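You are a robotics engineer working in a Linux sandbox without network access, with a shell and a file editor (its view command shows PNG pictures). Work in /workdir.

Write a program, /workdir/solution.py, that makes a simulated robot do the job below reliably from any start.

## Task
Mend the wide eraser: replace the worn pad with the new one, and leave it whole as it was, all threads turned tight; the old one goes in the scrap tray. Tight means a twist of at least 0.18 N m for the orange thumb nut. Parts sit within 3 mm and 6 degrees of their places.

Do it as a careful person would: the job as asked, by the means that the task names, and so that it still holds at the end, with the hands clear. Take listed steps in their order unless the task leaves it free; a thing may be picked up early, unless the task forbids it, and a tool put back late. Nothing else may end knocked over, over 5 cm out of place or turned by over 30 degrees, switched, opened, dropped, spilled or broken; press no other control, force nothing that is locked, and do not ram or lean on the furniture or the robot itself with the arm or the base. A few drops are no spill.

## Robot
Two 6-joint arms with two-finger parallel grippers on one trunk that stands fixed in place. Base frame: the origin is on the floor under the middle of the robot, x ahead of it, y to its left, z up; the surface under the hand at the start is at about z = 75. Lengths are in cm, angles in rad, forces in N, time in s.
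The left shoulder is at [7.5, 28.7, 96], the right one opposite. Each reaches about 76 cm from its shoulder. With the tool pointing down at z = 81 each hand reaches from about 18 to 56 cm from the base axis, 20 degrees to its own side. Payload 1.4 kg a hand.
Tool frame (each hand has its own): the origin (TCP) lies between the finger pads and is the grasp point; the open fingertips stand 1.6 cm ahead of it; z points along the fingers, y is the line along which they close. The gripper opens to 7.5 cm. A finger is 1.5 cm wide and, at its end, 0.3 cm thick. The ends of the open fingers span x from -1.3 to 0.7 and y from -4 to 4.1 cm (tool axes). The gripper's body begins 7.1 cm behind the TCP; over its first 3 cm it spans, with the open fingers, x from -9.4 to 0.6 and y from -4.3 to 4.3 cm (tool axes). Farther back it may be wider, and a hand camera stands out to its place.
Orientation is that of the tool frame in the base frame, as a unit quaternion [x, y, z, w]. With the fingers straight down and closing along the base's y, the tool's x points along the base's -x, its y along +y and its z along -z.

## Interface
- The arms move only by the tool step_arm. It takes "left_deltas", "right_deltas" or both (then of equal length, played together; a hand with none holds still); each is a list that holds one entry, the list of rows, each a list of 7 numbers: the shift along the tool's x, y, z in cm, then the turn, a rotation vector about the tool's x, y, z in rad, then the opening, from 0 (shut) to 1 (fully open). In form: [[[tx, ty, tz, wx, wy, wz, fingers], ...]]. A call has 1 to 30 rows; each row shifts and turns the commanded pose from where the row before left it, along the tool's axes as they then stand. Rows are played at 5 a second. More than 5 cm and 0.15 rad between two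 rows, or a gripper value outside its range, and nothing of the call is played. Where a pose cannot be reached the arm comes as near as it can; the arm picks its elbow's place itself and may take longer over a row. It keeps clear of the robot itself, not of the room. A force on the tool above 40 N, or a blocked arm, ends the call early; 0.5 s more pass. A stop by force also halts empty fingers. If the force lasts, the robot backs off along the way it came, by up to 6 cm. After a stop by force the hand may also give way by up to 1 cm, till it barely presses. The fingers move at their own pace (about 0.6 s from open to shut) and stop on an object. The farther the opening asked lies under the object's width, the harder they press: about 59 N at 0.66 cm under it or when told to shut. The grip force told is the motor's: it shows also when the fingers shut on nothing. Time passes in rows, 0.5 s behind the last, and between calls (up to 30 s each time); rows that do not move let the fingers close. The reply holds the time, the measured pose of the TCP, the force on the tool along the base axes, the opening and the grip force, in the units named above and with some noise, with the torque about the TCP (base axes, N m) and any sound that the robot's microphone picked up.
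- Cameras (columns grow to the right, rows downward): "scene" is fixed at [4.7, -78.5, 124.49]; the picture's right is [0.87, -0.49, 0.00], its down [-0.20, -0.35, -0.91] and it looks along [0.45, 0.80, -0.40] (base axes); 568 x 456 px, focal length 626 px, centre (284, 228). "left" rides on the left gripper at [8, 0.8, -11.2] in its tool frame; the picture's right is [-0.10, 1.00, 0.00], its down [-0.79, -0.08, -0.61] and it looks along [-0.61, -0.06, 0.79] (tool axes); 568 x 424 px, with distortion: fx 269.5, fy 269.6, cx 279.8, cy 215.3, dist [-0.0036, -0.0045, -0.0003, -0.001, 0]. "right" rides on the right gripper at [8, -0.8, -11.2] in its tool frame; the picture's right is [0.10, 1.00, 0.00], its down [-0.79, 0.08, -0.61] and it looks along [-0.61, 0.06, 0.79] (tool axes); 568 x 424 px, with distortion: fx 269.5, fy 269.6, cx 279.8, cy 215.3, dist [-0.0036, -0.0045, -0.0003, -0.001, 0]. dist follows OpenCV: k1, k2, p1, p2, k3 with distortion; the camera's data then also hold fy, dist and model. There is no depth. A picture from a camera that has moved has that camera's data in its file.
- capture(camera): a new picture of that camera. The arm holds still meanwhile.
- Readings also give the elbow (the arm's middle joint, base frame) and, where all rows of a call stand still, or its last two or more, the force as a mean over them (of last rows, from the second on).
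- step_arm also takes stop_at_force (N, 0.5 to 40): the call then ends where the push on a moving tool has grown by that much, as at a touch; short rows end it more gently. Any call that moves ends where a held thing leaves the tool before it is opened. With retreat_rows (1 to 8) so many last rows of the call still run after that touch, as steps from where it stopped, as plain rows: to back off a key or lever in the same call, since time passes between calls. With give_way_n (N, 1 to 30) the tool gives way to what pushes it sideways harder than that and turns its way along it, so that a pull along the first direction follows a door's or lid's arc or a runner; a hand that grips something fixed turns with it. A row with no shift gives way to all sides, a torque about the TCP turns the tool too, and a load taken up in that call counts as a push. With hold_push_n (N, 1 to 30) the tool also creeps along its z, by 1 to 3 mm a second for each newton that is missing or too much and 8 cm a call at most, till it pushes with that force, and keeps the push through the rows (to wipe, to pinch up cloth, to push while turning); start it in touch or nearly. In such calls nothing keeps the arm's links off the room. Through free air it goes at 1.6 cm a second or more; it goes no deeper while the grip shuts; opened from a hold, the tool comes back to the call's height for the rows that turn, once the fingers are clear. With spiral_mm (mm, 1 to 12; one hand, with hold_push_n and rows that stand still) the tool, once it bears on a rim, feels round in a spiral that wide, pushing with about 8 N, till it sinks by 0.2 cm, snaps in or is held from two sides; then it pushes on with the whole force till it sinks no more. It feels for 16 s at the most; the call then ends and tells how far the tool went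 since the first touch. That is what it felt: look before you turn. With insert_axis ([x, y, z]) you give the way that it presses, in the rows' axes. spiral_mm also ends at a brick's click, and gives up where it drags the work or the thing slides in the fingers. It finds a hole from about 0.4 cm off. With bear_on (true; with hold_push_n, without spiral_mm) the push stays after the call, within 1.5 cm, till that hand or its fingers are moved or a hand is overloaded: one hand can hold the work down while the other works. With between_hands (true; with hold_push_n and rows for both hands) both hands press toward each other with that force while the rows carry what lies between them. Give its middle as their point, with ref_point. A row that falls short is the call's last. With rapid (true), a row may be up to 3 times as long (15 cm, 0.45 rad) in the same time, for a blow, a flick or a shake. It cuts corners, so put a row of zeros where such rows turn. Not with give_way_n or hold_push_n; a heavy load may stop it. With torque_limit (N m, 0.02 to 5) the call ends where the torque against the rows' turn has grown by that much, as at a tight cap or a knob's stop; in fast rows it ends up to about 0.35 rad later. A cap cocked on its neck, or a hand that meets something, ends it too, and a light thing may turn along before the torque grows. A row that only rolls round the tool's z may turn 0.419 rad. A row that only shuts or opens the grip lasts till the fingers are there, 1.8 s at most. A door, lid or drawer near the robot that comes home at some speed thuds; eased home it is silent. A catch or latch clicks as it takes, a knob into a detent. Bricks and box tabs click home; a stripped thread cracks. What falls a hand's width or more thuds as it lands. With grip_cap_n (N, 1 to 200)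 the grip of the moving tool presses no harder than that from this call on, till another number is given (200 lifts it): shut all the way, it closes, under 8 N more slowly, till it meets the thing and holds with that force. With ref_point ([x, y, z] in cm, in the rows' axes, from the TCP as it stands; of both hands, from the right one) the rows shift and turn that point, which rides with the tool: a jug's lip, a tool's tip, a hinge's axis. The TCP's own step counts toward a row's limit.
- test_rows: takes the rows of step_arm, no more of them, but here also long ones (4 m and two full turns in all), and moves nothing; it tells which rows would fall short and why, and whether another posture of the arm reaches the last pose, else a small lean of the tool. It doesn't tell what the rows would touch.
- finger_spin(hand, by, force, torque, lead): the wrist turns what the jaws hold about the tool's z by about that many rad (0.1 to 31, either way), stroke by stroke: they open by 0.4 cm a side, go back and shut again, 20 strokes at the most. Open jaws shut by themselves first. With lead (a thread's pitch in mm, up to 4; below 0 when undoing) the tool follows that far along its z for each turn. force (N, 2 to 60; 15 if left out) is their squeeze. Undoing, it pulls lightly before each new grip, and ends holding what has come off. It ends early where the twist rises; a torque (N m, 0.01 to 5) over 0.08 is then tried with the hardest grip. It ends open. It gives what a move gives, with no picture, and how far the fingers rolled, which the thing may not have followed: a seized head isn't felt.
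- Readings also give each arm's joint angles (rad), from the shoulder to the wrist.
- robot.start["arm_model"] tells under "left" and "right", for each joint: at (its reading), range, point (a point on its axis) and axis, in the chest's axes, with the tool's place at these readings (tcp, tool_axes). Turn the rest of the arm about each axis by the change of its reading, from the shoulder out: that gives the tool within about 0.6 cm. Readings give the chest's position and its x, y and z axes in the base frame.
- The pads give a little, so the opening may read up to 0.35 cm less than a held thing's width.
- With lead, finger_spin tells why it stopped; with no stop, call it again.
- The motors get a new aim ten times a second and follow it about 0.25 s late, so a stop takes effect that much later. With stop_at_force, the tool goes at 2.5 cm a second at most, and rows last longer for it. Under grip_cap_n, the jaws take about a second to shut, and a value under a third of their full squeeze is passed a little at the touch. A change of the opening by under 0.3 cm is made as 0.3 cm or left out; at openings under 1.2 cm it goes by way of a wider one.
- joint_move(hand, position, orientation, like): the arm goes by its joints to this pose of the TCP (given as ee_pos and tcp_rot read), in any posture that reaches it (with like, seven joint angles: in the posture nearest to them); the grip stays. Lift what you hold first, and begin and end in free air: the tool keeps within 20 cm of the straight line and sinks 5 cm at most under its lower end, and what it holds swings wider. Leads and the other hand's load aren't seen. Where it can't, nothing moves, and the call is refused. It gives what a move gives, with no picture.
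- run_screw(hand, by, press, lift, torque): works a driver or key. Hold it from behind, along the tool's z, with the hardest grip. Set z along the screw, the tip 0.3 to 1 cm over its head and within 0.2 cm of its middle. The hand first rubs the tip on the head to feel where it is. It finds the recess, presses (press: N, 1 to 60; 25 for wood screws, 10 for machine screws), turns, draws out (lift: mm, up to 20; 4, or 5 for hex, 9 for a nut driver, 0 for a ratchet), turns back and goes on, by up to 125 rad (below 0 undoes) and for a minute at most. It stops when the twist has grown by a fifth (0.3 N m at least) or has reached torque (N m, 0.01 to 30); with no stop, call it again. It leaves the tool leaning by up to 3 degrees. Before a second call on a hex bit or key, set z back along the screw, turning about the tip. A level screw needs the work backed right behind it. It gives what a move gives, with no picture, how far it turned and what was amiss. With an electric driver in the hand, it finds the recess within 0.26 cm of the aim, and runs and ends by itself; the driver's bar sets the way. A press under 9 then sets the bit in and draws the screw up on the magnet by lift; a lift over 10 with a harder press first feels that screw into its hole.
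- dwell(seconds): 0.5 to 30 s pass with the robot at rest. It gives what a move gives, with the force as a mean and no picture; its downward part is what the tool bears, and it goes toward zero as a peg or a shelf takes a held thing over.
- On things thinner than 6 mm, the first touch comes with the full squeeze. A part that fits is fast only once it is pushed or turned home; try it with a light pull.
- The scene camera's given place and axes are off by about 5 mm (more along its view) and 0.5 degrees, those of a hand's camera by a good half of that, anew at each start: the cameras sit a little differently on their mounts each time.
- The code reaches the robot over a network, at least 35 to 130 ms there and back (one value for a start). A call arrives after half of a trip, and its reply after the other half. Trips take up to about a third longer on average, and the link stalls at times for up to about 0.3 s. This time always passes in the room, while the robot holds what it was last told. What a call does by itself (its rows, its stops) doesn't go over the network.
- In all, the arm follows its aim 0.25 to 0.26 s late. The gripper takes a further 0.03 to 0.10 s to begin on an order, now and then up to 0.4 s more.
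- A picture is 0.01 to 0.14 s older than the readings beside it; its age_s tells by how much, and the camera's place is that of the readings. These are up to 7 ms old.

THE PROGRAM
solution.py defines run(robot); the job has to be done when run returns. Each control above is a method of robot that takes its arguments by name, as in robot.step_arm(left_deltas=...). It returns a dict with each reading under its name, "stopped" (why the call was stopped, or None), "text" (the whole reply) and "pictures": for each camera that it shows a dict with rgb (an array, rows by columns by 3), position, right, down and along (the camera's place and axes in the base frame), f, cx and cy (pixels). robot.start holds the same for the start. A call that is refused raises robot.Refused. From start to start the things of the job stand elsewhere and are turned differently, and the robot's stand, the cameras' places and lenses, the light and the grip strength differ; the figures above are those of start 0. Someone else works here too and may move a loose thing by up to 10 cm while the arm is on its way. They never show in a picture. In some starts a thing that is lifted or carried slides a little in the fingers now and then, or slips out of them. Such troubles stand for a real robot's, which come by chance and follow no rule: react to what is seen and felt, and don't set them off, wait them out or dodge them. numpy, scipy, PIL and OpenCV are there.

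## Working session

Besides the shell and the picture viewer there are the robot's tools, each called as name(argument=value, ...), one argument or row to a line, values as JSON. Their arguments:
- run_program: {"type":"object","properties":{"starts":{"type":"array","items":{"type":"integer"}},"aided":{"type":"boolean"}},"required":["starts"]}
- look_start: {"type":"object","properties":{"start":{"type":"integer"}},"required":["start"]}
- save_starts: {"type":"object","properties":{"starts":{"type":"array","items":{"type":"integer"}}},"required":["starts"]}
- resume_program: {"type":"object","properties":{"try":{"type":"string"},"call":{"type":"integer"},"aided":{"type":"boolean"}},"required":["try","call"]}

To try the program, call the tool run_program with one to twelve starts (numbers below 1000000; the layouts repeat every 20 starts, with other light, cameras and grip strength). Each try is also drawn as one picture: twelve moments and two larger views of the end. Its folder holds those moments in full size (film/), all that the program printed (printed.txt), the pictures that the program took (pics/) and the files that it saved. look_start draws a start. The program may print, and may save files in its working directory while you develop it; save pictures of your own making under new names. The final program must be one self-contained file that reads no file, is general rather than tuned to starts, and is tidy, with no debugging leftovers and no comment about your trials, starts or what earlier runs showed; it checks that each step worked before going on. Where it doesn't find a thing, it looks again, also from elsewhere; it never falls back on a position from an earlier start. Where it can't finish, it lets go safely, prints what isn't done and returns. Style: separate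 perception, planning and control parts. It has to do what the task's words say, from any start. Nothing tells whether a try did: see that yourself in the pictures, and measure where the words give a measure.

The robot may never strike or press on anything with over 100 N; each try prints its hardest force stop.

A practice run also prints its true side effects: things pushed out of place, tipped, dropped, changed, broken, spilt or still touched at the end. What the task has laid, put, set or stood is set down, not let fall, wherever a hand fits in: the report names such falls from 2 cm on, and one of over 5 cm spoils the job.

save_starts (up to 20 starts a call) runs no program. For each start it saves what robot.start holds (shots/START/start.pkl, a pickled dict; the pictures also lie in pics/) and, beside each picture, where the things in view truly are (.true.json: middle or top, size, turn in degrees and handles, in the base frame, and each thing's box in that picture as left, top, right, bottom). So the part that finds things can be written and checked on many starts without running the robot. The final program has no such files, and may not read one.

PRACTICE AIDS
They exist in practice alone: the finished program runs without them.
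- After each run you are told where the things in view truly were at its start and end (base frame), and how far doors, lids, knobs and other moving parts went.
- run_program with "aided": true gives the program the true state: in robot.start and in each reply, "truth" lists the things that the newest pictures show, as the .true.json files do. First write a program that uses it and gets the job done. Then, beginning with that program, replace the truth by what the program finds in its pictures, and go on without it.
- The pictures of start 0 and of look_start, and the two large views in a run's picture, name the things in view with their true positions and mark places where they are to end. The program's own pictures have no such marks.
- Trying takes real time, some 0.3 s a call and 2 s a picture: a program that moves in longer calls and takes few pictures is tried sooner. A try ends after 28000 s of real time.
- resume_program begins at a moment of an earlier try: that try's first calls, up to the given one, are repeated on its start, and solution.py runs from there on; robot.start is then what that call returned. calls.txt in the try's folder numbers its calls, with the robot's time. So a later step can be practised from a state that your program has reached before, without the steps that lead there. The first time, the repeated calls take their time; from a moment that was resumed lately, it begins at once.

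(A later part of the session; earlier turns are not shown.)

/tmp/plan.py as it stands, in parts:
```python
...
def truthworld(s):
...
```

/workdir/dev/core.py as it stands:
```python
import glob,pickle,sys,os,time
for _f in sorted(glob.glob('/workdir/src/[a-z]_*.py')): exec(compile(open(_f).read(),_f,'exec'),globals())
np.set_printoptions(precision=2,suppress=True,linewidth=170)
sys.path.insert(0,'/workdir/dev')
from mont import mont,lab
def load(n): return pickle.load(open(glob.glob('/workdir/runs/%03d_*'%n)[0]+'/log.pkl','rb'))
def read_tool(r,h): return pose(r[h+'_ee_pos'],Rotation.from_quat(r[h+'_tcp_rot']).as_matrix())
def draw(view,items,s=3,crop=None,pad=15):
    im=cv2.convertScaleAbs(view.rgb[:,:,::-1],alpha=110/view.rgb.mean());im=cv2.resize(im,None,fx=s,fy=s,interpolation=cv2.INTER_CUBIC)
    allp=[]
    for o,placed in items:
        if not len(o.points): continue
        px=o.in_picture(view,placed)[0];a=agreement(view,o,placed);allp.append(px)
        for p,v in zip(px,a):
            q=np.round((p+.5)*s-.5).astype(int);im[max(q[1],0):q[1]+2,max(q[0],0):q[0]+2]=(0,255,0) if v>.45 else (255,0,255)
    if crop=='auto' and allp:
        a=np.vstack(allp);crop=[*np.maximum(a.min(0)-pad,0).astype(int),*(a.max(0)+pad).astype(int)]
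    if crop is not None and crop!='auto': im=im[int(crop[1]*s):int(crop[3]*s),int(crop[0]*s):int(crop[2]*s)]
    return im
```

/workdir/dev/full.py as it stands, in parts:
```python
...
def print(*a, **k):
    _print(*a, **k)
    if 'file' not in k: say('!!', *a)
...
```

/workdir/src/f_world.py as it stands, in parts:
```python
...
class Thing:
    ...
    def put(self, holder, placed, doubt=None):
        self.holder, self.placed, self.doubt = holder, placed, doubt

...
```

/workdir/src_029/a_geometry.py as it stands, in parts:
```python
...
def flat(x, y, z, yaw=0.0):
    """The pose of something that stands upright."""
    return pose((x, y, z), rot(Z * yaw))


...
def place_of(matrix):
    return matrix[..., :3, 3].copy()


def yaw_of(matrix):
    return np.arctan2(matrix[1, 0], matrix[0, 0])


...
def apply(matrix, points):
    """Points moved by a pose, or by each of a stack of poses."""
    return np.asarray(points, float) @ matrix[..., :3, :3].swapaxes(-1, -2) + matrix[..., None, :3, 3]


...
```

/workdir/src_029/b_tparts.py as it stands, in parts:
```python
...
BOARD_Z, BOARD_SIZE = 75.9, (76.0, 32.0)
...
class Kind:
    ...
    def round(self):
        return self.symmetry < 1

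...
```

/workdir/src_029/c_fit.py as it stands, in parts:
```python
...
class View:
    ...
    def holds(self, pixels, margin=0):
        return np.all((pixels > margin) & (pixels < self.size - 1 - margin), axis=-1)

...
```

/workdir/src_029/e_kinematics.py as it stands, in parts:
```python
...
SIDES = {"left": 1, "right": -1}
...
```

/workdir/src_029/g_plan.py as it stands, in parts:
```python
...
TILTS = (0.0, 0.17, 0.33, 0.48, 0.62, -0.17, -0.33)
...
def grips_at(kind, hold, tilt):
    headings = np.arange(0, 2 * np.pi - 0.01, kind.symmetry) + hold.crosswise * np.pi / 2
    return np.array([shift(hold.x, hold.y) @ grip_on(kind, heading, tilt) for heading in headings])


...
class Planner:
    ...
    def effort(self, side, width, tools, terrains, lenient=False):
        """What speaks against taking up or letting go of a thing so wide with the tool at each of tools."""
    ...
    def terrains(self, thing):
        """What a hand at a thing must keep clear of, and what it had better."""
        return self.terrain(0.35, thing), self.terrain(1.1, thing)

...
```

```bash
cd /workdir; cat src/b_tparts.py src/j_nuts.py
```

```text
# ======================================================================================
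# Perception: the things of the job, each with its origin in the middle of its underside
# ======================================================================================

BOARD_Z, BOARD_SIZE = 75.9, (76.0, 32.0)
STUD_X, STUD_TOP, PAD_PITCH = 10.0, 5.8, 4.7
PAD_SEAT, FRAME_SEAT, WASHER_SEAT, NUT_SEAT, NUT_FREE = 2.2, 2.6, 3.4, 4.2, 4.8
THREAD_PITCH = 0.1
TRAY_FLOOR = 0.4
FULL_OPENING = 7.5
POCKETS = (-PAD_PITCH, 0.0, PAD_PITCH)
STUDS = (-STUD_X, STUD_X)


def body_solids():
    pockets = [Box("blue", 4.1, 4.96, PAD_SEAT - 0.1, FRAME_SEAT, x) for x in POCKETS]
    label = Box("unknown", 9.4, 6.06, 0.0, 1.7)
    return [Box("blue", 23.55, 5.98, 0.1, PAD_SEAT, rounding=0.27), label,
            Box("blue", 14.1, 5.5, PAD_SEAT - 0.1, FRAME_SEAT, hollows=pockets),
            *[Cylinder("blue", 0.9, PAD_SEAT, FRAME_SEAT, x) for x in STUDS],
            *[Cylinder("steel", 0.3, FRAME_SEAT, STUD_TOP - 0.07, x) for x in STUDS]]


def pad_solids(felt, x=0.0, z=0.0):
    return [Box("plate", 4.0, 4.8, z, z + 0.41, x), Bevelled(felt, 3.2, 3.79, z + 0.4, z + 3.07, 0.19, x)]


def frame_solids(x=0.0, z=0.0):
    windows = [Box("steel", 3.35, 3.95, z, z + 0.8, x + along) for along in POCKETS]
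    holes = [Cylinder("steel", 0.39, z, z + 0.8, x + along) for along in STUDS]
    return [Box("steel", 23.24, 5.35, z, z + 0.8, x, hollows=windows + holes)]


def washer_solids(x=0.0, z=0.0):
    return [Cylinder("brass", 1.073, z, z + 0.79, x, [Cylinder("brass", 0.37, z, z + 0.79, x)])]


def nut_solids(x=0.0, z=0.0):
    return [Cylinder("orange", radius, z + foot, z + top, x, [Cylinder("orange", 0.3, z + foot, z + top, x)])
            for radius, foot, top in ((1.293, 0.44, 1.5), (0.95, 0.0, 0.44))]


def tray_solids():
    return [Box("red", 15.1, 13.0, 0.0, 3.0, rounding=0.35, hollows=[Box("red", 14.0, 12.0, TRAY_FLOOR, 3.0)])]


@dataclass(frozen=True)
class Hold:
    """How wide a thing is at a place where it can be pinched, and what speaks against that place."""
    width: float
    x: float = 0.0
    y: float = 0.0
    crosswise: bool = False
    cost: float = 0.0


@dataclass(frozen=True)
class Kind:
    """What a thing looks like and how it is gripped."""
    name: str
    build: object
    size: tuple
    shades: tuple
    symmetry: float
    holds: tuple = ()
    tip_height: float = 0.0
    squeeze: float = 0.0

    @functools.lru_cache(maxsize=None)
    def solids(self, *shifted):
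        return self.build(*shifted)

    @property
    def round(self):
        return self.symmetry < 1

    def width_in(self, grip):
        """How wide the thing is between the fingers of a tool at grip."""
        return min(self.holds, key=lambda hold: (hold.crosswise != (abs(grip[0, 1]) > 0.7), abs(hold.y - grip[1, 3]))).width


NUT_WIDTH = 2.6
PAD_HOLDS = (Hold(3.85), Hold(3.27, crosswise=True, cost=0.4))
BY_SIDES = tuple(Hold(5.3, x, cost=0.7 * abs(x)) for x in (0.0, -2.5, 2.5, -5.0, 5.0))
BY_RAIL = tuple(Hold(0.7, x, y, cost=5.0 + 0.3 * abs(x)) for x in POCKETS for y in (-2.33, 2.33))
BY_RUNG = tuple(Hold(1.35, x, crosswise=True, cost=7.0) for x in (-PAD_PITCH / 2, PAD_PITCH / 2))

BODY = Kind("eraser", body_solids, (23.6, 6.0, 2.6), ("blue", "orange", "worn"), np.pi)
TRAY = Kind("scrap tray", tray_solids, (15.0, 13.0, 3.0), ("red",), np.pi)
NEW_PAD = Kind("new pad", functools.partial(pad_solids, "felt"), (4.0, 4.8, 3.1), ("grey",), np.pi, PAD_HOLDS, 1.1, 15.0)
WORN_PAD = Kind("worn pad", functools.partial(pad_solids, "worn"), (4.0, 4.8, 3.1), ("worn", "grey"), np.pi, PAD_HOLDS, 1.1, 15.0)
FRAME = Kind("frame", frame_solids, (23.2, 5.3, 0.8), ("grey",), np.pi, BY_SIDES + BY_RAIL + BY_RUNG, 0.1, 200.0)
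WASHER = Kind("washer", washer_solids, (2.2, 2.2, 0.8), ("brass", "wood"), np.pi / 12, (Hold(2.2),), 0.1, 20.0)
NUT = Kind("nut", nut_solids, (2.6, 2.6, 1.5), ("orange",), np.pi / 12, (Hold(NUT_WIDTH),), 0.4, 25.0)

PLINTH_EDGE, PLINTH_TOP = 16.2, 86.1
PLINTH = [Box("unknown", 2 * PLINTH_EDGE, 88.0, BOARD_Z, PLINTH_TOP)]

FINGER_EDGE = np.array([(0.72, 2.29, -5.05), (0.67, 1.51, -3.05), (0.64, 0.69, -0.95), (0.64, 0.49, 0.35),
                        (0.64, 0.26, 1.53), (0.64, 0.0, 1.53), (-0.45, 0.0, 1.53), (-1.56, 0.0, 0.35),
                        (-2.80, 0.0, -1.55), (-3.88, 0.0, -3.25)])


def finger_outline(opening):
    """The fingers' silhouette as their own camera sees it, in the tool's frame."""
    edges = []
    for side in (1, -1):
        corners = (FINGER_EDGE + Y * opening / 2) * [1, side, 1]
        edges += [along_line(a, b, min(0.25, norm(b - a) / 3), 0.03) for a, b in zip(corners, corners[1:])]
    points, tangents = joined(edges)
    return Outline(points, tangents, np.full((len(points), 2), MATERIALS.index("finger")))


@functools.lru_cache(maxsize=None)
def gripper_solids(opening):
    """What a gripper hides, with a little to spare, in the tool's frame."""
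    tip = [(0.75, -0.05, 1.7), (0.75, 0.38, 1.7), (-0.6, -0.05, 1.7), (-0.6, 0.38, 1.7), (-1.7, -0.05, 0.35),
           (0.75, -0.05, -1.0), (0.75, 0.8, -1.0), (-2.6, -0.05, -1.0)]
    wing = [(0.75, -0.05, -0.9), (0.75, 0.8, -0.9), (-2.5, -0.05, -0.9), (0.9, 2.5, -5.2), (1.0, 2.5, -6.4),
            (1.0, -0.05, -6.4), (-6.2, -0.05, -6.4)]
    fingers = [hull((np.array(corners) + Y * opening / 2) * [1, side, 1]) for corners in (tip, wing) for side in (1, -1)]
    return [*fingers, Box("unknown", 10.6, 9.0, -24.0, -5.7, x=-4.3)]


# ======================================================================================
# Control: turning the nuts
# ======================================================================================

TWIST_SEATED, TWIST_ENOUGH, TWIST_LASTING, TWIST_AIM, TWIST_MOST = 0.09, 0.21, 0.23, 0.27, 0.36
NUT_JAWS, NUT_PINCH = 4.4, 2.2


class Spanner:
    """Turns one nut with one hand, stroke by stroke.

    Wherever the nut resists, the hand bears down on it so that the eraser does not turn along."""

    def __init__(self, handler, nut):
        self.handler, self.world, self.nut = handler, handler.world, nut
        self.sweep = self.arm = None
        self.choose_sweep(SIDES)
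        for share in (0.85, 0.5, 0.15):
            heading = self.sweep.low + share * (self.sweep.high - self.sweep.low)
            handler.hover(self.arm, nut, lambda: self.tool(heading, HOVER), NUT_JAWS)
        self.choose_sweep([self.arm.side])
        self.home = place_of(self.world.eraser @ nut.seat)

    def choose_sweep(self, sides):
        for self.sweep in self.handler.planner.sweeps(self.nut):
            if self.sweep.side in sides:
                self.arm = self.handler.use(self.sweep.side)
                headings = np.linspace(self.sweep.low - 0.1, self.sweep.high + 0.1, 24)
                clear = [self.arm.reaches([self.joints(heading, press) for heading in headings]) for press in (0, 1.15 * PRESS)]
                run = headings[longest_run(clear[0] & clear[1])]
                if len(run) and run[-1] - run[0] > 0.8:
                    self.sweep.low, self.sweep.high = run[0] + 0.1, run[-1] - 0.1
                    return
        raise Setback("no hand can turn the nut")

    def tool(self, heading, height=0.0):
        return pose(place_of(self.world.pose_of(self.nut)) + Z * height) @ grip_on(NUT, heading, self.sweep.tilt)

    def joints(self, heading, press=0.0, aside=(0, 0, 0)):
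        return pressing(self.arm.side, self.arm.joints(pose(aside) @ self.tool(heading)), press)

    def arc(self, start, end, step):
        return np.linspace(start, end, int(np.ceil(abs(end - start) / step)) + 1)[1:]

    def come_down(self, heading):
        self.handler.hover(self.arm, self.nut, lambda: self.tool(heading, 2.5), NUT_JAWS)
        self.handler.align(self.arm, self.nut, lambda: self.tool(heading), (0.14, 0.12), 3)

    def note_turn(self, by):
        height = np.clip(self.nut.placed[2, 3] + THREAD_PITCH * by / (2 * np.pi), NUT_SEAT, NUT_FREE)
        self.nut.placed = shift(self.nut.seat[0, 3], 0, height)

    def swing_back(self, start, end):
        """Open, roll the hand from one heading to another, and see where the eraser is now."""
        back = [self.joints(heading) for heading in self.arc(start, end, 0.38)] or [self.joints(end)]
        back += [back[-1] + shake * Arm.SHAKE for shake in Arm.SETTLING]
        self.arm.play([(None, NUT_JAWS), *((joints, NUT_JAWS) for joints in back)], rapid=True)
        self.arm.recentre()
        self.world.estimate.loosen_eraser(0.2, 0.02)
        self.handler.sight(self.arm, self.nut)
        self.handler.align(self.arm, self.nut, lambda: self.tool(end), (0.25, 0.2), 2)

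    def spin(self, by):
        """Turn the loose nut in quick strokes, which also draw the eraser back if it has wandered.

        The hand begins at the sweep's near end. A stroke that goes amiss counts only if it tightens."""
        start, far = (self.sweep.low, self.sweep.high) if by > 0 else (self.sweep.high, self.sweep.low)
        count = int(np.ceil(by / (far - start)))
        for _ in range(count):
            end, press = start + by / count, 0.0 if by > 0 else 3.0
            back = 0.6 * (self.home - place_of(self.world.eraser @ self.nut.seat))
            back *= min(1.0, 1.1 / max(norm(back), 1e-6))
            stroke = [self.joints(heading, press, back * (heading - start) / (end - start)) for heading in self.arc(start, end, 0.38)]
            self.note_turn(min(end - start, 0))
            self.arm.play([(joints, NUT_PINCH) for joints in [None, *stroke, stroke[-1]]], rapid=True)
            if self.arm.fell_short or abs(self.arm.opening - NUT_WIDTH) > 0.45:
                self.arm.set_jaws(NUT_JAWS)
                raise Setback("a stroke at the nut went amiss")
            self.note_turn(max(end - start, 0))
            self.swing_back(end, start)

    def bear_down(self, heading, press):
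        self.arm.set_jaws(0.0)
        if abs(self.arm.opening - NUT_WIDTH) > 0.45:
            self.arm.set_jaws(NUT_JAWS)
            raise Setback("the fingers did not get the nut")
        self.arm.play([(self.joints(heading, share * press), 0.0) for share in (0.3, 0.6, 0.85, 1.0)])

    def turn_pressed(self, start, end, press):
        """Returns the torque that is then read about the nut's axis."""
        self.arm.play([(self.joints(heading, press), 0.0) for heading in self.arc(start, end, 0.11)])
        side, link = self.arm.side, self.world.link
        if self.arm.fell_short:
            self.arm.aim = tool_at(side, pressing(side, joints_for(side, link.reading(side))[0], press))
            self.ease(press)
            self.arm.set_jaws(NUT_JAWS)
            raise Setback("a stroke at the nut went amiss")
        self.note_turn(end - start)
        lever = place_of(grip_on(NUT, end, self.sweep.tilt)) / 100
        return (link.read(side, "torque") + np.cross(lever, link.read(side, "wrist_force")))[2]

    def ease(self, press):
        """Take twist and weight off the nut; returns the heading at which the hand then stands."""
        joints = joints_for(self.arm.side, self.world.link.reading(self.arm.side))[0]
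        self.arm.play([(pressing(self.arm.side, joints, share * press), 0.0) for share in (1.0, 0.6, 0.3, 0.0, -0.1)])
        middle = (self.sweep.low + self.sweep.high) / 2
        return middle + wrap(heading_of(self.arm.tool) - middle)

    def turns_to(self, height):
        return abs(height - self.nut.placed[2, 3]) / THREAD_PITCH

    def undo(self):
        low, high = self.sweep.low, self.sweep.high
        self.come_down(low)
        while self.turns_to(NUT_SEAT) < 0.12:
            self.bear_down(low, 0.8 * PRESS)
            self.turn_pressed(low, min(low + 1.0, high), 0.8 * PRESS)
            self.swing_back(self.ease(0.8 * PRESS), low)
        self.spin(2 * np.pi * (self.turns_to(NUT_FREE) + 0.3))
        self.arm.rise(2.5)

    def do_up(self):
        """Run the nut down and tighten it; returns the twist that it has taken."""
        self.come_down(self.sweep.high)
        if self.turns_to(NUT_SEAT) > 1.2:
            self.spin(-2 * np.pi * (self.turns_to(NUT_SEAT) - 1.0))
        drag = None
        for _ in range(int(6 * np.pi / (self.sweep.high - self.sweep.low)) + 1):
            self.bear_down(self.sweep.high, PRESS)
            twist, felt = self.tighten(drag)
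            heading = self.ease(PRESS)
            if twist:
                break
            drag = drag or felt
            self.swing_back(heading, self.sweep.high)
        self.arm.set_jaws(NUT_JAWS)
        self.arm.rise(HOVER)
        self.world.estimate.loosen_eraser(0.5, 0.05)
        return twist

    def turns_along(self):
        turned = self.world.glimpse_turn(self.arm.side, self.tool(heading_of(self.arm.tool)))
        return turned is not None and turned < -0.08

    def tighten(self, drag):
        """One stroke in short steps, till the twist has risen enough or the eraser turns along.

        The joints' friction shows in the torque; drag gives it for each heading, as an earlier
        stroke felt it. Returns the twist, 0 if the nut is not tight yet, and what this stroke felt."""
        headings, torques, twists, seated = [self.sweep.high], [], [0.0], 0
        while headings[-1] > self.sweep.low + 0.02:
            headings.append(max(headings[-1] - (0.07 if twists[-1] > TWIST_SEATED else 0.2), self.sweep.low))
            torques.append(self.turn_pressed(*headings[-2:], PRESS))
            twists.append(torques[-1] - (drag(headings[-1]) if drag else np.clip(np.median(torques), 0, 0.1)))
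            twist, lasting = np.mean(twists[-2:]), np.mean(twists[-4:])
            seated = seated + 1 if twist > TWIST_SEATED else 0
            if twist > TWIST_MOST or drag and (twist > TWIST_AIM or lasting > TWIST_LASTING) or seated and self.turns_along():
                return max(np.convolve(twists[-seated - 1:], [0.5, 0.5])), None
        evened = [max(np.median(torques[max(k - 2, 0):k + 3]), 0.0) for k in range(len(torques))]
        return 0.0, lambda heading: np.interp(heading, headings[:0:-1], evened[::-1])
```

```bash
cd /workdir/dev; cat plan.py; cat fuzz2.py; cat rail.py; cat py; cat build.py
```

```text
from core import *
import pickle,json
class R: pass
def truthworld(s):
    r=R();r.start=pickle.load(open('/workdir/shots/%d/start.pkl'%s,'rb'));w=World(Link(r));T={}
    for f in glob.glob('/workdir/shots/%d/pics/*.true.json'%s):
        d=json.load(open(f))
        for t in (d if isinstance(d,list) else d['things']):
            if 'centre' in t: T[t['name']]=t
    P=lambda n:flat(*T[n]['centre'][:2],BOARD_Z,np.radians(T[n]['yaw']))
    w.estimate.state[:]=0;w.estimate.set_eraser(P('wide eraser body'),.1,.01);w.eraser_known=True
    w.board=P('mending board');w.tray.put('board',P('scrap tray'));w.new_pad.put('board',P('new pad'));return w
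if __name__=='__main__':
  for s in map(int,sys.argv[1:]):
    w=truthworld(s);pl=Planner(w);t0=time.time();out=[]
    pl.reserve_for(w.frame);out.append('res%d'%len(pl.reserved))
    def d(m): return '%s%.2f'%(m.side[0].upper(),np.arccos(-m.grip[2,2]))
    def bring(t,gf,tag):
        for _ in range(3):
            g=gf(t);ms=pl.moves(t,g)
            if ms: out.append(tag+d(ms[0]));return ms[0]
            ms=pl.moves(t,pl.relay_goals(t,g))
            if not ms: break
            out.append('relay'+d(ms[0]));t.put('board',ms[0].goal)
        out.append(tag+'NONE!!')
    def park(t,tag):
        m=bring(t,pl.parking_goals,tag)
        if m: t.put('board',m.goal)
    for n,wa in zip(w.nuts,w.washers):
        sw=pl.sweeps(n);out.append('[%s %.2f %.1f]'%(sw[0].side[0],sw[0].tilt,sw[0].high-sw[0].low) if sw else '[NONE!!]');n.placed=raised(n.placed,.6);park(n,'n');park(wa,'w')
    park(w.frame,'f');m=bring(w.worn_pad,lambda _:pl.tray_goals(),'o')
    if m: w.worn_pad.put('board',m.goal)
    for t,tag in((w.new_pad,'p'),(w.frame,'f'),(w.washers[1],'w'),(w.nuts[1],'n'),(w.washers[0],'w'),(w.nuts[0],'n')):
        bring(t,pl.seat_goals,tag);t.seated()
    print(s,' '.join(out),'%.0fs'%(time.time()-t0),flush=True)
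from plan import *
import copy as cp
# many shoves of each loose thing, at the moment when it is needed; draws the dead ends
seed=int(sys.argv[1]);gap=float(sys.argv[2]);N=int(sys.argv[3]);ims=[];tot={};cases=[]
def shove(w,pl,t,rng,home,terr):
    for _ in range(200):
        a=rng.uniform(0,6.28);r=rng.uniform(2.5,10);P=shift(r*np.cos(a),r*np.sin(a))@home@turn(Z*rng.uniform(-.5,.5))
        if terr.headroom(P,underside(t.kind))>-.1 and w.over_edge(apply(P,underside(t.kind))).max()<0 and apply(P,underside(t.kind))[:,0].min()>17: t.placed=P;return
for s in range(seed%2,20,2):
    rng=np.random.default_rng(100*seed+s);w=truthworld(s);pl=Planner(w)
    w.estimate.set_eraser(shift(*rng.normal(0,.8,2))@w.eraser@turn(Z*rng.normal(0,.07)),.1,.01)
    def bring(t,gf):
        for _ in range(3):
            g=gf(t);ms=pl.moves(t,g)
            if ms: return ms[0]
            ms=pl.moves(t,pl.relay_goals(t,g))
            if not ms: break
            t.put('board',ms[0].goal)
    def park(t):
        pl.reserve_for(w.frame);m=bring(t,pl.parking_goals)
        if m: t.put('board',m.goal)
    for n in w.nuts: n.placed=raised(n.placed,.6);park(n)
    for wa in w.washers[::-1]: park(wa)
    park(w.frame);m=bring(w.worn_pad,lambda _:pl.tray_goals());w.worn_pad.put('board',m.goal)
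    for t,tag in((w.new_pad,'p'),(w.frame,'f'),(w.washers[0],'w'),(w.washers[1],'w'),(w.nuts[1],'n'),(w.nuts[0],'n')):
        home=t.placed;terr=pl.terrain(gap,t)
        for k in range(N):
            shove(w,pl,t,rng,home,terr);P=t.placed;ok=bring(t,pl.seat_goals);c=tot.setdefault(tag,[0,0]);c[1]+=1
            if not ok:
                c[0]+=1;t.placed=P;print(s,tag,place_of(P)[:2],flush=True)
                cases.append((s,w.things.index(t),w.estimate.state.copy(),w.eraser,[(u.holder,u.placed) for u in w.things]))
        t.seated()
print(tot);pickle.dump(cases,open('/tmp/cases%d.pkl'%seed,'wb'))


def run(robot):
    pics = {}; T = []
    for c in ('left', 'right', 'scene'):
        r = robot.capture(camera=c); pics[c] = r['pictures'][c]
        T += [t for t in r.get('truth', []) if 'centre' in t and not any(t['name'] == u['name'] and t['centre'] == u['centre'] for u in T)]
    class Start:
        def __getattr__(s, n): return {**robot.start, 'pictures': pics} if n == 'start' else getattr(robot, n)
    job = Job(Proxy(Start())); w = job.world
    def P(n): return [flat(*t['centre'][:2], BOARD_Z, np.radians(t['yaw'])) for t in T if t['name'] == n]
    say([(t['name'], t['centre']) for t in T])
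    try:
        w.estimate.set_eraser(P('wide eraser body')[0], 1.0, .05); w.eraser_known = True
        w.board = P('mending board')[0]; w.tray.put('board', P('scrap tray')[0], JUST_FOUND); w.new_pad.seated()
        w.worn_pad.put('board', raised(P('worn pad')[0], .4), JUST_FOUND); w.frame.put('board', P('pad frame')[0], JUST_FOUND)
        for ts, n in ((w.nuts, 'orange thumb nut'), (w.washers, 'thick brass washer')):
            for t, p in zip(ts, P(n) * 2): t.put('board', p, JUST_FOUND)
        job.handler.find(BODY); job.handler.find(w.frame)
        job.persist('put on the frame', job.seat, w.frame)
        job.persist('take off the frame', job.park, w.frame)
        every = FRAME.holds
        for holds in (BY_RUNG, BY_RAIL[:2], BY_RUNG):
            object.__setattr__(FRAME, 'holds', holds)
            def goals(t):
                g = job.planner.parking_goals(t); return Goals(g.poses, g.costs + 1.0 * (norm(g.poses[:, :2, 3] - w.pose_of(t)[:2, 3], axis=1) < 3))
            job.persist('relay', lambda: job.handler.put(w.frame, job.take_up(w.frame, goals)))
        object.__setattr__(FRAME, 'holds', every)
        job.persist('put on the frame', job.seat, w.frame)
        Planner.opening = lambda s, t, g: t.kind.width_in(g) + LEAST_PLAY
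        for t in w.washers + w.nuts[:1]: job.persist('narrow', job.seat, t)
    except Exception: say(traceback.format_exc()); _print(traceback.format_exc()[-400:])
#!/bin/bash
PYTHONPATH=$PYTHONPATH:/workdir/dev OMP_NUM_THREADS=1 OPENBLAS_NUM_THREADS=1 exec python3 "$@"
import glob,sys
src=''.join(open(f).read() for f in sorted(glob.glob('/workdir/src/[a-z]_*.py')))
for f in sys.argv[1:]: src+=open('/workdir/dev/'+f).read()
compile(src,'solution.py','exec')
open('/workdir/solution.py','w').write(src);print(len(src.split('\n')),'lines')
```

```bash
cd /workdir; cat src/e_kinematics.py; sed -n 1,200p src/f_world.py
```

```text
# ======================================================================================
# Perception: where the hands truly are
# ======================================================================================

SIDES = {"left": 1, "right": -1}
JOINT_RANGE = np.array([[-2.583, 3.019], [-0.33, 2.059], [0.035, 3.054], [-1.536, 1.536],
                        [0.035, 3.107], [-2.059, 2.059]])
SHOULDER_OUT, UPPER_ARM, FOREARM, FOREARM_BEND, WRIST_LINK = 2.0, 26.4, 25.224, 0.2402, 7.4
WRIST_TO_TCP = np.array([4.4, 0.0, 16.63])


def arm_base(side):
    return np.array([6.0, 30.0 * SIDES[side], 96.0])


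def arm_chain(side, joints):
    """The places of shoulder, elbow, forearm's end and wrist, and the tool's pose."""
    sign = SIDES[side]
    swivel = rot(Z * -sign * joints[0])
    pitches = np.cumsum(joints[1:4]) - [0, FOREARM_BEND, 0]
    links = [SHOULDER_OUT * X] + [length * np.array([np.sin(pitch), 0, np.cos(pitch)])
                                  for length, pitch in zip((UPPER_ARM, FOREARM, WRIST_LINK), pitches)]
    points = arm_base(side) + np.cumsum(links, axis=0) @ swivel.T
    axes = swivel @ rot(Y * pitches[2]) @ rot(X * sign * (np.pi / 2 - joints[4])) @ rot(Z * -sign * joints[5])
    return points, pose(points[3] + axes @ WRIST_TO_TCP, axes)


def tool_at(side, joints):
    return arm_chain(side, joints)[1]


def joints_for(side, tool):
    """The joint angles for a tool pose or a stack of them, and the length that the arm has to spare."""
    sign = SIDES[side]
    wrist = place_of(tool) - tool[..., :3, :3] @ WRIST_TO_TCP - arm_base(side)
    outward = unit(wrist * [1, 1, 0])
    leftward = outward[..., [1, 0, 2]] * [-1, 1, 0]
    ahead, aside, along = (tool[..., :3, k] for k in range(3))
    pitch = np.arctan2(dot(along, outward), along[..., 2]) % (2 * np.pi)
    out = dot(wrist, outward) - SHOULDER_OUT - WRIST_LINK * np.sin(pitch)
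    up = wrist[..., 2] - WRIST_LINK * np.cos(pitch)
    bend = np.arccos(np.clip((out ** 2 + up ** 2 - UPPER_ARM ** 2 - FOREARM ** 2) / (2 * UPPER_ARM * FOREARM), -1, 1))
    shoulder = np.arctan2(out, up) - np.arctan2(FOREARM * np.sin(bend), UPPER_ARM + FOREARM * np.cos(bend))
    elbow = bend + FOREARM_BEND
    level = np.cos(pitch)[..., None] * outward - np.sin(pitch)[..., None] * Z
    joints = [-sign * np.arctan2(outward[..., 1], outward[..., 0]), shoulder, elbow, pitch - shoulder - elbow,
              np.arccos(np.clip(-sign * dot(along, leftward), -1, 1)), sign * np.arctan2(dot(aside, level), dot(ahead, level))]
    return np.stack(joints, axis=-1), UPPER_ARM + FOREARM - np.hypot(out, up)


class Estimate:
    """A Kalman filter for how each arm differs from its readings and for the eraser's place.

    An arm has joint offsets, sag at shoulder and elbow, a shift of its foot, and a small rest
    that holds only near the pose at which it was last seen."""

    ARM_DOUBT = np.array([0.02, 0.02, 0.025, 0.06, 0.05, 0.06, 0.012, 0.012, 1.2, 1.0, 0.6,
                          0.09, 0.09, 0.09, 0.003, 0.003, 0.002])
    OFFSETS, SAG, FOOT, REST = slice(0, 6), slice(6, 8), slice(8, 11), slice(11, 17)
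    ERASER = slice(34, 37)

    def __init__(self):
        self.state = np.zeros(37)
        self.doubt = np.diag(np.square([*self.ARM_DOUBT, *self.ARM_DOUBT, 50.0, 50.0, 3.0]))
        self.last_seen = {}

    def restore(self, other):
        self.state, self.doubt = other.state.copy(), other.doubt.copy()

    def slots(self, side):
        return np.arange(17) + (0 if side == "left" else 17)

    def joint_errors(self, arm, joints):
        forearm = FOREARM * np.sin(joints[..., 1] + joints[..., 2] - FOREARM_BEND)
        levers = np.stack([UPPER_ARM * np.sin(joints[..., 1]) + forearm - 35, forearm - 24], axis=-1) / 35
        return arm[self.OFFSETS] + (arm[self.SAG] * levers) @ np.eye(6)[1:3]

    def true_tool(self, side, reading, state=None):
        arm = (self.state if state is None else state)[self.slots(side)]
        joints = joints_for(side, reading)[0]
        return (pose(arm[self.FOOT]) @ tool_at(side, joints + self.joint_errors(arm, joints))
                @ from_twist(arm[self.REST]))

    def true_joints(self, side, tool):
        """The joint readings at which the tool is truly at a pose, and the arm's spare length."""
        arm = self.state[self.slots(side)]
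        joints, spare = joints_for(side, pose(-arm[self.FOOT]) @ tool @ inv(from_twist(arm[self.REST])))
        return joints - self.joint_errors(arm, joints - self.joint_errors(arm, joints)), spare

    def eraser(self, state=None):
        x, y, yaw = (self.state if state is None else state)[self.ERASER]
        return flat(x, y, BOARD_Z, yaw)

    def set_eraser(self, placed, sideways, yaw):
        self.state[self.ERASER] = placed[0, 3], placed[1, 3], yaw_of(placed)
        self.doubt[self.ERASER, :] = self.doubt[:, self.ERASER] = 0
        self.loosen_eraser(sideways, yaw)

    def loosen_eraser(self, sideways, yaw):
        self.doubt[self.ERASER, self.ERASER] += np.diag(np.square([sideways, sideways, yaw]))

    def loosen_feet(self, sideways):
        feet = np.concatenate([self.slots(side)[self.FOOT][:2] for side in SIDES])
        self.doubt[feet, feet] += sideways ** 2

    def age(self, side, reading):
        """Let the arm's small rest fade with the way that it has come since it was last seen."""
        way = to_twist(inv(self.last_seen.get(side, reading)) @ reading)
        self.last_seen[side] = reading
        kept = 0.97 * np.exp(-np.hypot(norm(way[:3]) / 15, norm(way[3:]) / 1.2) ** 1.5)
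        rest = self.slots(side)[self.REST]
        self.state[rest] *= kept
        self.doubt[rest, :] *= kept
        self.doubt[:, rest] *= kept
        self.doubt[rest, rest] += (1 - kept ** 2) * self.ARM_DOUBT[self.REST] ** 2

    def linearise(self, predict):
        """A pose that follows from the state, with the slopes of its twist."""
        expected = predict(self.state)
        moved = inv(expected) @ np.array([predict(state) for state in self.state + 1e-6 * np.eye(len(self.state))])
        return expected, np.array([*place_of(moved).T, moved[:, 2, 1], moved[:, 0, 2], moved[:, 1, 0]]) / 1e-6

    def absorb(self, slopes, expected_doubt, change, remaining_doubt):
        gain = self.doubt @ slopes.T @ inv(expected_doubt)
        self.state = self.state + gain @ change
        self.doubt = self.doubt - gain @ (expected_doubt - remaining_doubt) @ gain.T
        self.doubt = (self.doubt + self.doubt.T) / 2

    def tie_to_reading(self, side, reading):
        """Take in that the fingertips lie within some millimetres of where they are read."""
        expected, slopes = self.linearise(lambda state: self.true_tool(side, reading, state))
        slopes = slopes[:3]
        before = slopes @ self.doubt @ slopes.T
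        after = inv(inv(before) + np.eye(3) / 0.6 ** 2)
        self.absorb(slopes, before, after @ place_of(inv(expected) @ reading) / 0.6 ** 2, after)


# ======================================================================================
# Perception: what is known of the room
# ======================================================================================


class Link:
    """The way to the robot; it keeps the newest readings."""

    def __init__(self, robot):
        self.robot, self.reply = robot, robot.start

    def call(self, control, **arguments):
        self.reply = getattr(self.robot, control)(**arguments)
        return self.reply

    def ask(self, control, **arguments):
        return getattr(self.robot, control)(**arguments)["text"]

    def picture(self, camera):
        return self.robot.capture(camera=camera)["pictures"][camera]

    def read(self, side, name):
        return self.reply[f"{side}_{name}"]

    def reading(self, side):
        return pose(self.read(side, "ee_pos"), Rotation.from_quat(self.read(side, "tcp_rot")).as_matrix())


@dataclass(eq=False)
class Thing:
    """A thing with its pose on what holds it: the eraser, the board, a hand, or None if unknown."""
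    kind: Kind
    seat: np.ndarray = None
    holder: str = None
    placed: np.ndarray = None
    doubt: np.ndarray = None

    def put(self, holder, placed, doubt=None):
        self.holder, self.placed, self.doubt = holder, placed, doubt

    def seated(self):
        self.put("eraser", self.seat)
        return self

    @property
    def perched(self):
        """Whether it lies loose on or against other things."""
        return self.holder == "board" and self.doubt is PERCHED

    @property
    def lies_flat(self):
        return self.holder == "board" and not self.perched


@dataclass
class Match:
    """A fit together with what the estimate had expected of it."""
    fit: Fit
    guess: np.ndarray
    slopes: np.ndarray
    doubt: np.ndarray

    @property
    def change(self):
        return to_twist(inv(self.guess) @ self.fit.placed)

    @property
    def surprise(self):
        return np.sqrt(self.change @ np.linalg.solve(self.doubt, self.change))


ON_BOARD = doubt_of(0.5, 0.03, 0.004, 0.06)
JUST_FOUND = doubt_of(1.0, 0.03, 0.004, 0.25)
PERCHED = doubt_of(0.4, 0.25, 0.07, 0.08)
IN_JAWS = np.diag(np.square([0.15, 0.03, 0.13, 0.005, 0.015, 0.005]))
SLID_IN_JAWS = np.diag(np.square([0.15, 0.03, 0.1, 0.005, 0.08, 0.005]))
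PINCH = shift(z=1.1)


class World:
    """Follows the hands, the eraser and its parts through the pictures."""

    def __init__(self, link):
        self.link, self.estimate = link, Estimate()
        self.nuts = [Thing(NUT, shift(x, 0, NUT_SEAT)).seated() for x in STUDS]
        self.washers = [Thing(WASHER, shift(x, 0, WASHER_SEAT)).seated() for x in STUDS]
        self.outer_pads = [Thing(NEW_PAD, shift(x, 0, PAD_SEAT)).seated() for x in POCKETS[::2]]
        self.frame = Thing(FRAME, shift(z=FRAME_SEAT)).seated()
        self.worn_pad, self.new_pad = Thing(WORN_PAD, shift(z=PAD_SEAT)).seated(), Thing(NEW_PAD, shift(z=PAD_SEAT))
        self.tray = Thing(TRAY)
        self.things = [*self.nuts, *self.washers, *self.outer_pads, self.frame, self.worn_pad, self.new_pad, self.tray]
        self.board, self.ground = None, np.zeros(GRID.shape[:2])
        self.eraser_known = self.eraser_in_view = False
        self.missed_by, self.faintest = None, 0.3
        self.tints, self.mounts = {}, {}
        self.view = self.eye = None
        for side in SIDES:
            self.estimate.tie_to_reading(side, link.reading(side))
            self.mounts[side] = self.find_mount(side)

    def find_mount(self, side):
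        """Where a camera truly sits on its hand, from how it sees the fingers."""
        view = self.develop(side, self.link.reply["pictures"][side])
        told = inv(self.link.reading(side)) @ view.camera
        outline = finger_outline(self.link.read(side, "opening"))
        fit = fit_outline(view, lambda _: outline, inv(told), carried(doubt_of(0.3, 0.3, 0.004, 0.004), inv(told)), 20)
        return inv(fit.placed) if fit.score > 0.5 else told

    def develop(self, camera, picture):
        self.view, self.eye = View(picture, self.tints.get(camera)), camera
        self.tints.setdefault(camera, self.view.board_tint)
        return self.view

    def tool(self, side, state=None):
        return self.estimate.true_tool(side, self.link.reading(side), state)

    def camera(self, state=None):
        """The true pose of the camera that took the newest picture."""
        return self.tool(self.eye, state) @ self.mounts[self.eye] if self.eye in SIDES else self.view.camera

    @property
    def eraser(self):
        return self.estimate.eraser()

    def held_by(self, side):
        return next((thing for thing in self.things if thing.holder == side), None)

    def pose_of(self, thing):
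        if thing.holder in SIDES:
            return self.tool(thing.holder) @ thing.placed
        return self.eraser @ thing.placed if thing.holder == "eraser" else thing.placed

    def lose(self, thing):
        """It is no longer known where a thing is, only where it last was."""
        thing.put(None, self.pose_of(thing))

    def eraser_solids(self, without=()):
        parts = [thing for thing in self.things if thing.holder == "eraser" and thing not in without]
        return BODY.solids() + [solid for part in parts for solid in part.kind.solids(*part.placed[[0, 2], 3].round(1))]

    def bodies(self, without=(), hands=True):
        """All that is known to be there, as (solids, pose) pairs."""
        bodies = [(thing.kind.solids(), self.pose_of(thing)) for thing in self.things
                  if thing not in without and (thing.holder == "board" or hands and thing.holder in SIDES)]
        if self.eraser_known and BODY not in without:
            bodies.append((self.eraser_solids(without), self.eraser))
        if hands:
            bodies += [(gripper_solids(round(self.link.read(side, "opening"), 1)), self.tool(side)) for side in SIDES]
            bodies.append((PLINTH, np.eye(4)))
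        return bodies

    def hiding(self, *without):
        """What may hide a thing in the newest picture, in its camera's frame."""
        back = inv(self.camera())
        return [(solids, back @ placed) for solids, placed in self.bodies(without)]

    def match(self, solids, place, doubt, others, **options):
        """Fit solids that should lie at place(state), give or take doubt."""
        guess, slopes = self.estimate.linearise(lambda state: inv(self.camera(state)) @ place(state))
        doubt = doubt + slopes @ self.estimate.doubt @ slopes.T
        if self.eye not in SIDES:
            doubt = doubt + doubt_of(0.8, 0.6, 0.01, 0.01)
        return Match(best_fit(self.view, solids, guess, doubt, others, **options), guess, slopes, doubt)

    def take_in(self, match):
        self.estimate.absorb(match.slopes, match.doubt, match.change, match.fit.doubt)

    def look(self, camera):
        """Take a picture and learn from it where the hand, what it holds and the eraser are."""
        self.study(camera, self.link.picture(camera))

    def study(self, camera, picture):
        self.develop(camera, picture)
        if camera in SIDES:
            self.estimate.age(camera, self.link.reading(camera))
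            self.follow_held()
        self.eraser_in_view = self.follow_eraser() if self.eraser_known else self.find_eraser(0.58)
        if self.eraser_in_view:
            self.eraser_known, self.missed_by = True, None
        for thing in self.things:
            if camera in SIDES and thing.holder == "board" and self.shows_bare_board_for(thing) and self.follow(thing) is False:
                self.lose(thing)

    def shows_bare_board_for(self, thing):
        spots = np.mgrid[-1:1:9j, -1:1:9j, 0:1].reshape(3, -1).T * (np.array(thing.kind.size) / 2 + 0.6)
        seen = apply(inv(self.camera()) @ thing.placed, spots)
        pixels, distances = self.view.project(seen), norm(seen, axis=1)
        if seen[:, 2].min() < 5 or distances.max() > 35 or not self.view.holds(pixels).all():
            return False
        bare = is_shade(self.view.shades[tuple(pixels.astype(int).T[::-1])], "board")
        return (bare & (cast(self.hiding(thing), unit(seen)).min(axis=0) > distances)).mean() > 0.96

    def match_eraser(self, **options):
        return self.match(self.eraser_solids(), self.estimate.eraser, 1e-8 * np.eye(6), self.hiding(BODY), **options)

    def follow_eraser(self):
        """Tells whether the eraser shows clearly; if it is not quite where it was, it is sought more widely."""
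        self.estimate.loosen_eraser(0.02, 0.001)
```

```bash
cd /workdir/dev; cat > reach.py <<'E'
from plan import *
w=truthworld(16);pl=Planner(w)
for s in range(20):
    v=truthworld(s);c=apply(v.board,[(a*38,b*16,0) for a in(1,-1) for b in (1,-1)])
    print(s,'board',place_of(v.board)[:2].round(1),round(np.degrees(yaw_of(v.board))),'x',c[:,0].min().round(1),c[:,0].max().round(1),'eraser',place_of(v.eraser)[:2].round(1),round(np.degrees(yaw_of(v.eraser))),'pad',place_of(v.new_pad.placed)[:2].round(1),'tray',place_of(v.tray.placed)[:2].round(1))
w.eraser_known=False
for t in w.things: t.holder=None
w.board=flat(30,0,BOARD_Z,np.pi/2)
t=w.washers[0]
for len_ in (False,True):
  print('lenient',len_)
  for x in (16,16.5,17,17.5,18,19,20,21,22,23,24,26,28):
    row=''
    for y in range(0,44,2):
        t.put('board',flat(x,y,BOARD_Z,0));tr=pl.terrains(t);n=0
        for side,tilt in itertools.product(SIDES,TILTS):
            g=grips_at(t.kind,t.kind.holds[0],tilt);n+=np.isfinite(pl.effort(side,2.2,t.placed@g,tr,len_)).sum()
        row+='%4d'%n
    print('%5.1f'%x,row,flush=True)
E
./py reach.py
```

```text
0 board [39.  -3.2] -85 x 19.7 58.3 eraser [48.4 -2.6] -91 pad [39.1 27.4] tray [ 44.2 -29.8]
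1 board [ 28.4 -17.1] -125 x -6.5 63.3 eraser [ 28.6 -10.1] -102 pad [37.   8.2] tray [ 26.5 -37. ]
2 board [44.3  7.1] -87 x 26.3 62.3 eraser [51.2 15.6] -99 pad [36.5 15.2] tray [ 46.7 -10.7]
3 board [39.6  1.1] -103 x 15.5 63.7 eraser [40.1  4. ] -111 pad [44.2 28.7] tray [ 35.9 -17.6]
4 board [35.3  4.4] -98 x 14.2 56.4 eraser [40.4  9.3] -102 pad [30.8 14.9] tray [ 34.7 -22.8]
5 board [36.3 -8. ] -102 x 12.7 59.9 eraser [43.3 -7. ] -93 pad [30.3 -7.3] tray [ 33.6 -35. ]
6 board [39.8 12.5] -83 x 19.3 60.3 eraser [41.4  7.8] -124 pad [34.5 34.3] tray [ 46.  -13.9]
7 board [31.4 16.1] -77 x 7.3 55.5 eraser [26.  14.4] -109 pad [21.4 37.1] tray [40.6 -9.5]
8 board [41.  -6.9] -90 x 25.0 57.0 eraser [48.6 -7.8] -77 pad [36.4 21. ] tray [ 44. -34.]
9 board [46.7 -7.2] -98 x 25.6 67.8 eraser [47.2 -6.1] -128 pad [61.8 19.7] tray [ 45.7 -34.3]
10 board [40.7 11.6] -85 x 21.4 60.0 eraser [44.7  8.5] -54 pad [35.7 39.3] tray [ 46.1 -15.1]
11 board [ 44.  -14.5] -104 x 19.3 68.7 eraser [ 51.5 -15.9] -95 pad [43.8  4. ] tray [ 40.6 -41.5]
12 board [45.2  3.5] -88 x 27.9 62.5 eraser [45.5  2.1] -84 pad [38.3 20.7] tray [ 49.2 -23.4]
13 board [35.8  4.3] -80 x 13.4 58.2 eraser [35.3 10.1] -81 pad [43.9  9.5] tray [ 43.4 -21.8]
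14 board [33.   3.9] -99 x 11.3 54.7 eraser [29.2  5.9] -103 pad [40.6 24.7] tray [ 31.9 -23.2]
15 board [38.7 -0.2] -77 x 14.6 62.8 eraser [40.3 -6.2] -36 pad [40.2 13. ] tray [ 47.6 -25.9]
16 board [31.2 10.8] -78 x 7.6 54.8 eraser [27.9 20.2] -39 pad [32.5 41.1] tray [38.8  1. ]
17 board [40.5 11.2] -75 x 15.2 65.8 eraser [39.9 11.5] -46 pad [36.3 29.7] tray [ 50.2 -14.2]
18 board [38.5 11.3] -79 x 15.5 61.5 eraser [40.9  6.4] -66 pad [48.5 24.1] tray [ 46.5 -14.6]
19 board [41.5  6.5] -79 x 18.5 64.5 eraser [44.6 14.1] -103 pad [29.5 26.4] tray [48.6 -8.4]
lenient False
 16.0    0   0   0   0   0   0   0   0   0   0   0   0   0   0   0   0   0   0   0   0   0   0
 16.5    0   0   0   0   0   0   0   0   0   0   0   0   0   0   0   0   0   0   0   0   0   0
 17.0    0   0   0   0   0   0   0   0   0   0   0   0   0   0   0   0   0   0   0   0   0   0
 17.5    4   4   4   4   4   4   4   4   4   3   2   2   2   1   1   1   1   1   2   2   0   0
 18.0   14  14  14  14  14  14  14  13  13  11   9   7   5   4   3   3   3   4   5   7   0   0
 19.0   32  32  32  32  31  30  30  28  27  25  22  18  14  12   9   9   9  11  13  14   0   0
 20.0   48  48  48  46  45  44  42  41  39  36  33  26  22  19  17  16  17  18  20  20   0   0
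 21.0   64  66  65  63  62  61  58  57  53  50  41  36  32  28  28  26  28  28  30  29   0   0
 22.0  102 102 102  99  98  97  93  93  89  85  72  65  62  58  55  55  53  54  56  53   4   0
 23.0  118 118 118 115 114 109 107 106 101  97  83  78  71  69  66  65  62  63  62  62   4   0
 24.0  128 128 127 126 124 122 117 117 110 105  93  87  82  78  74  75  70  72  74  67   4   0
 26.0  152 153 149 149 147 144 140 135 129 123 103  96  92  92  89  85  83  83  81  74   4   0
 28.0  172 172 170 169 166 162 159 149 142 116 112 103 101  98  97  92  91  92  87  81   4   0
lenient True
 16.0    0   0   0   0   0   0   0   0   0   0   0   0   0   0   0   0   0   0   0   0   0   0
 16.5    0   0   0   0   0   0   0   0   0   0   0   0   0   0   0   0   0   0   0   0   0   0
 17.0    4   4   4   4   4   4   4   4   4   3   2   2   2   1   1   1   1   1   2   2   0   0
 17.5   14  14  14  14  14  14  14  13  13  11  10   7   5   4   3   3   3   4   5   7   0   0
 18.0   18  18  18  18  18  18  17  16  16  14  12  10   9   6   5   5   5   6   8   9   0   0
 19.0   32  32  32  32  31  31  30  29  27  26  23  19  15  14  10   9  10  13  14  16   0   0
 20.0   60  60  60  59  56  55  54  51  49  46  41  33  27  25  22  22  22  24  25  27   0   0
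 21.0   82  80  80  80  78  76  72  71  67  62  58  47  43  39  35  35  34  37  39  37   2   0
 22.0  112 111 112 109 107 107 100 102  96  93  79  74  70  67  67  64  61  60  61  59  15   0
 23.0  120 122 123 119 117 116 111 109 105 101  87  81  76  73  69  67  65  67  71  66  18   0
 24.0  136 135 136 134 131 128 125 122 117 111  99  91  86  84  79  78  77  77  77  71  19   0
 26.0  160 161 159 158 156 151 147 146 136 130 108 105  97  97  94  92  89  87  86  79  20   0
 28.0  190 190 185 186 183 177 176 164 153 130 121 110 110 103 103 100  98  96  94  87  20   0
```

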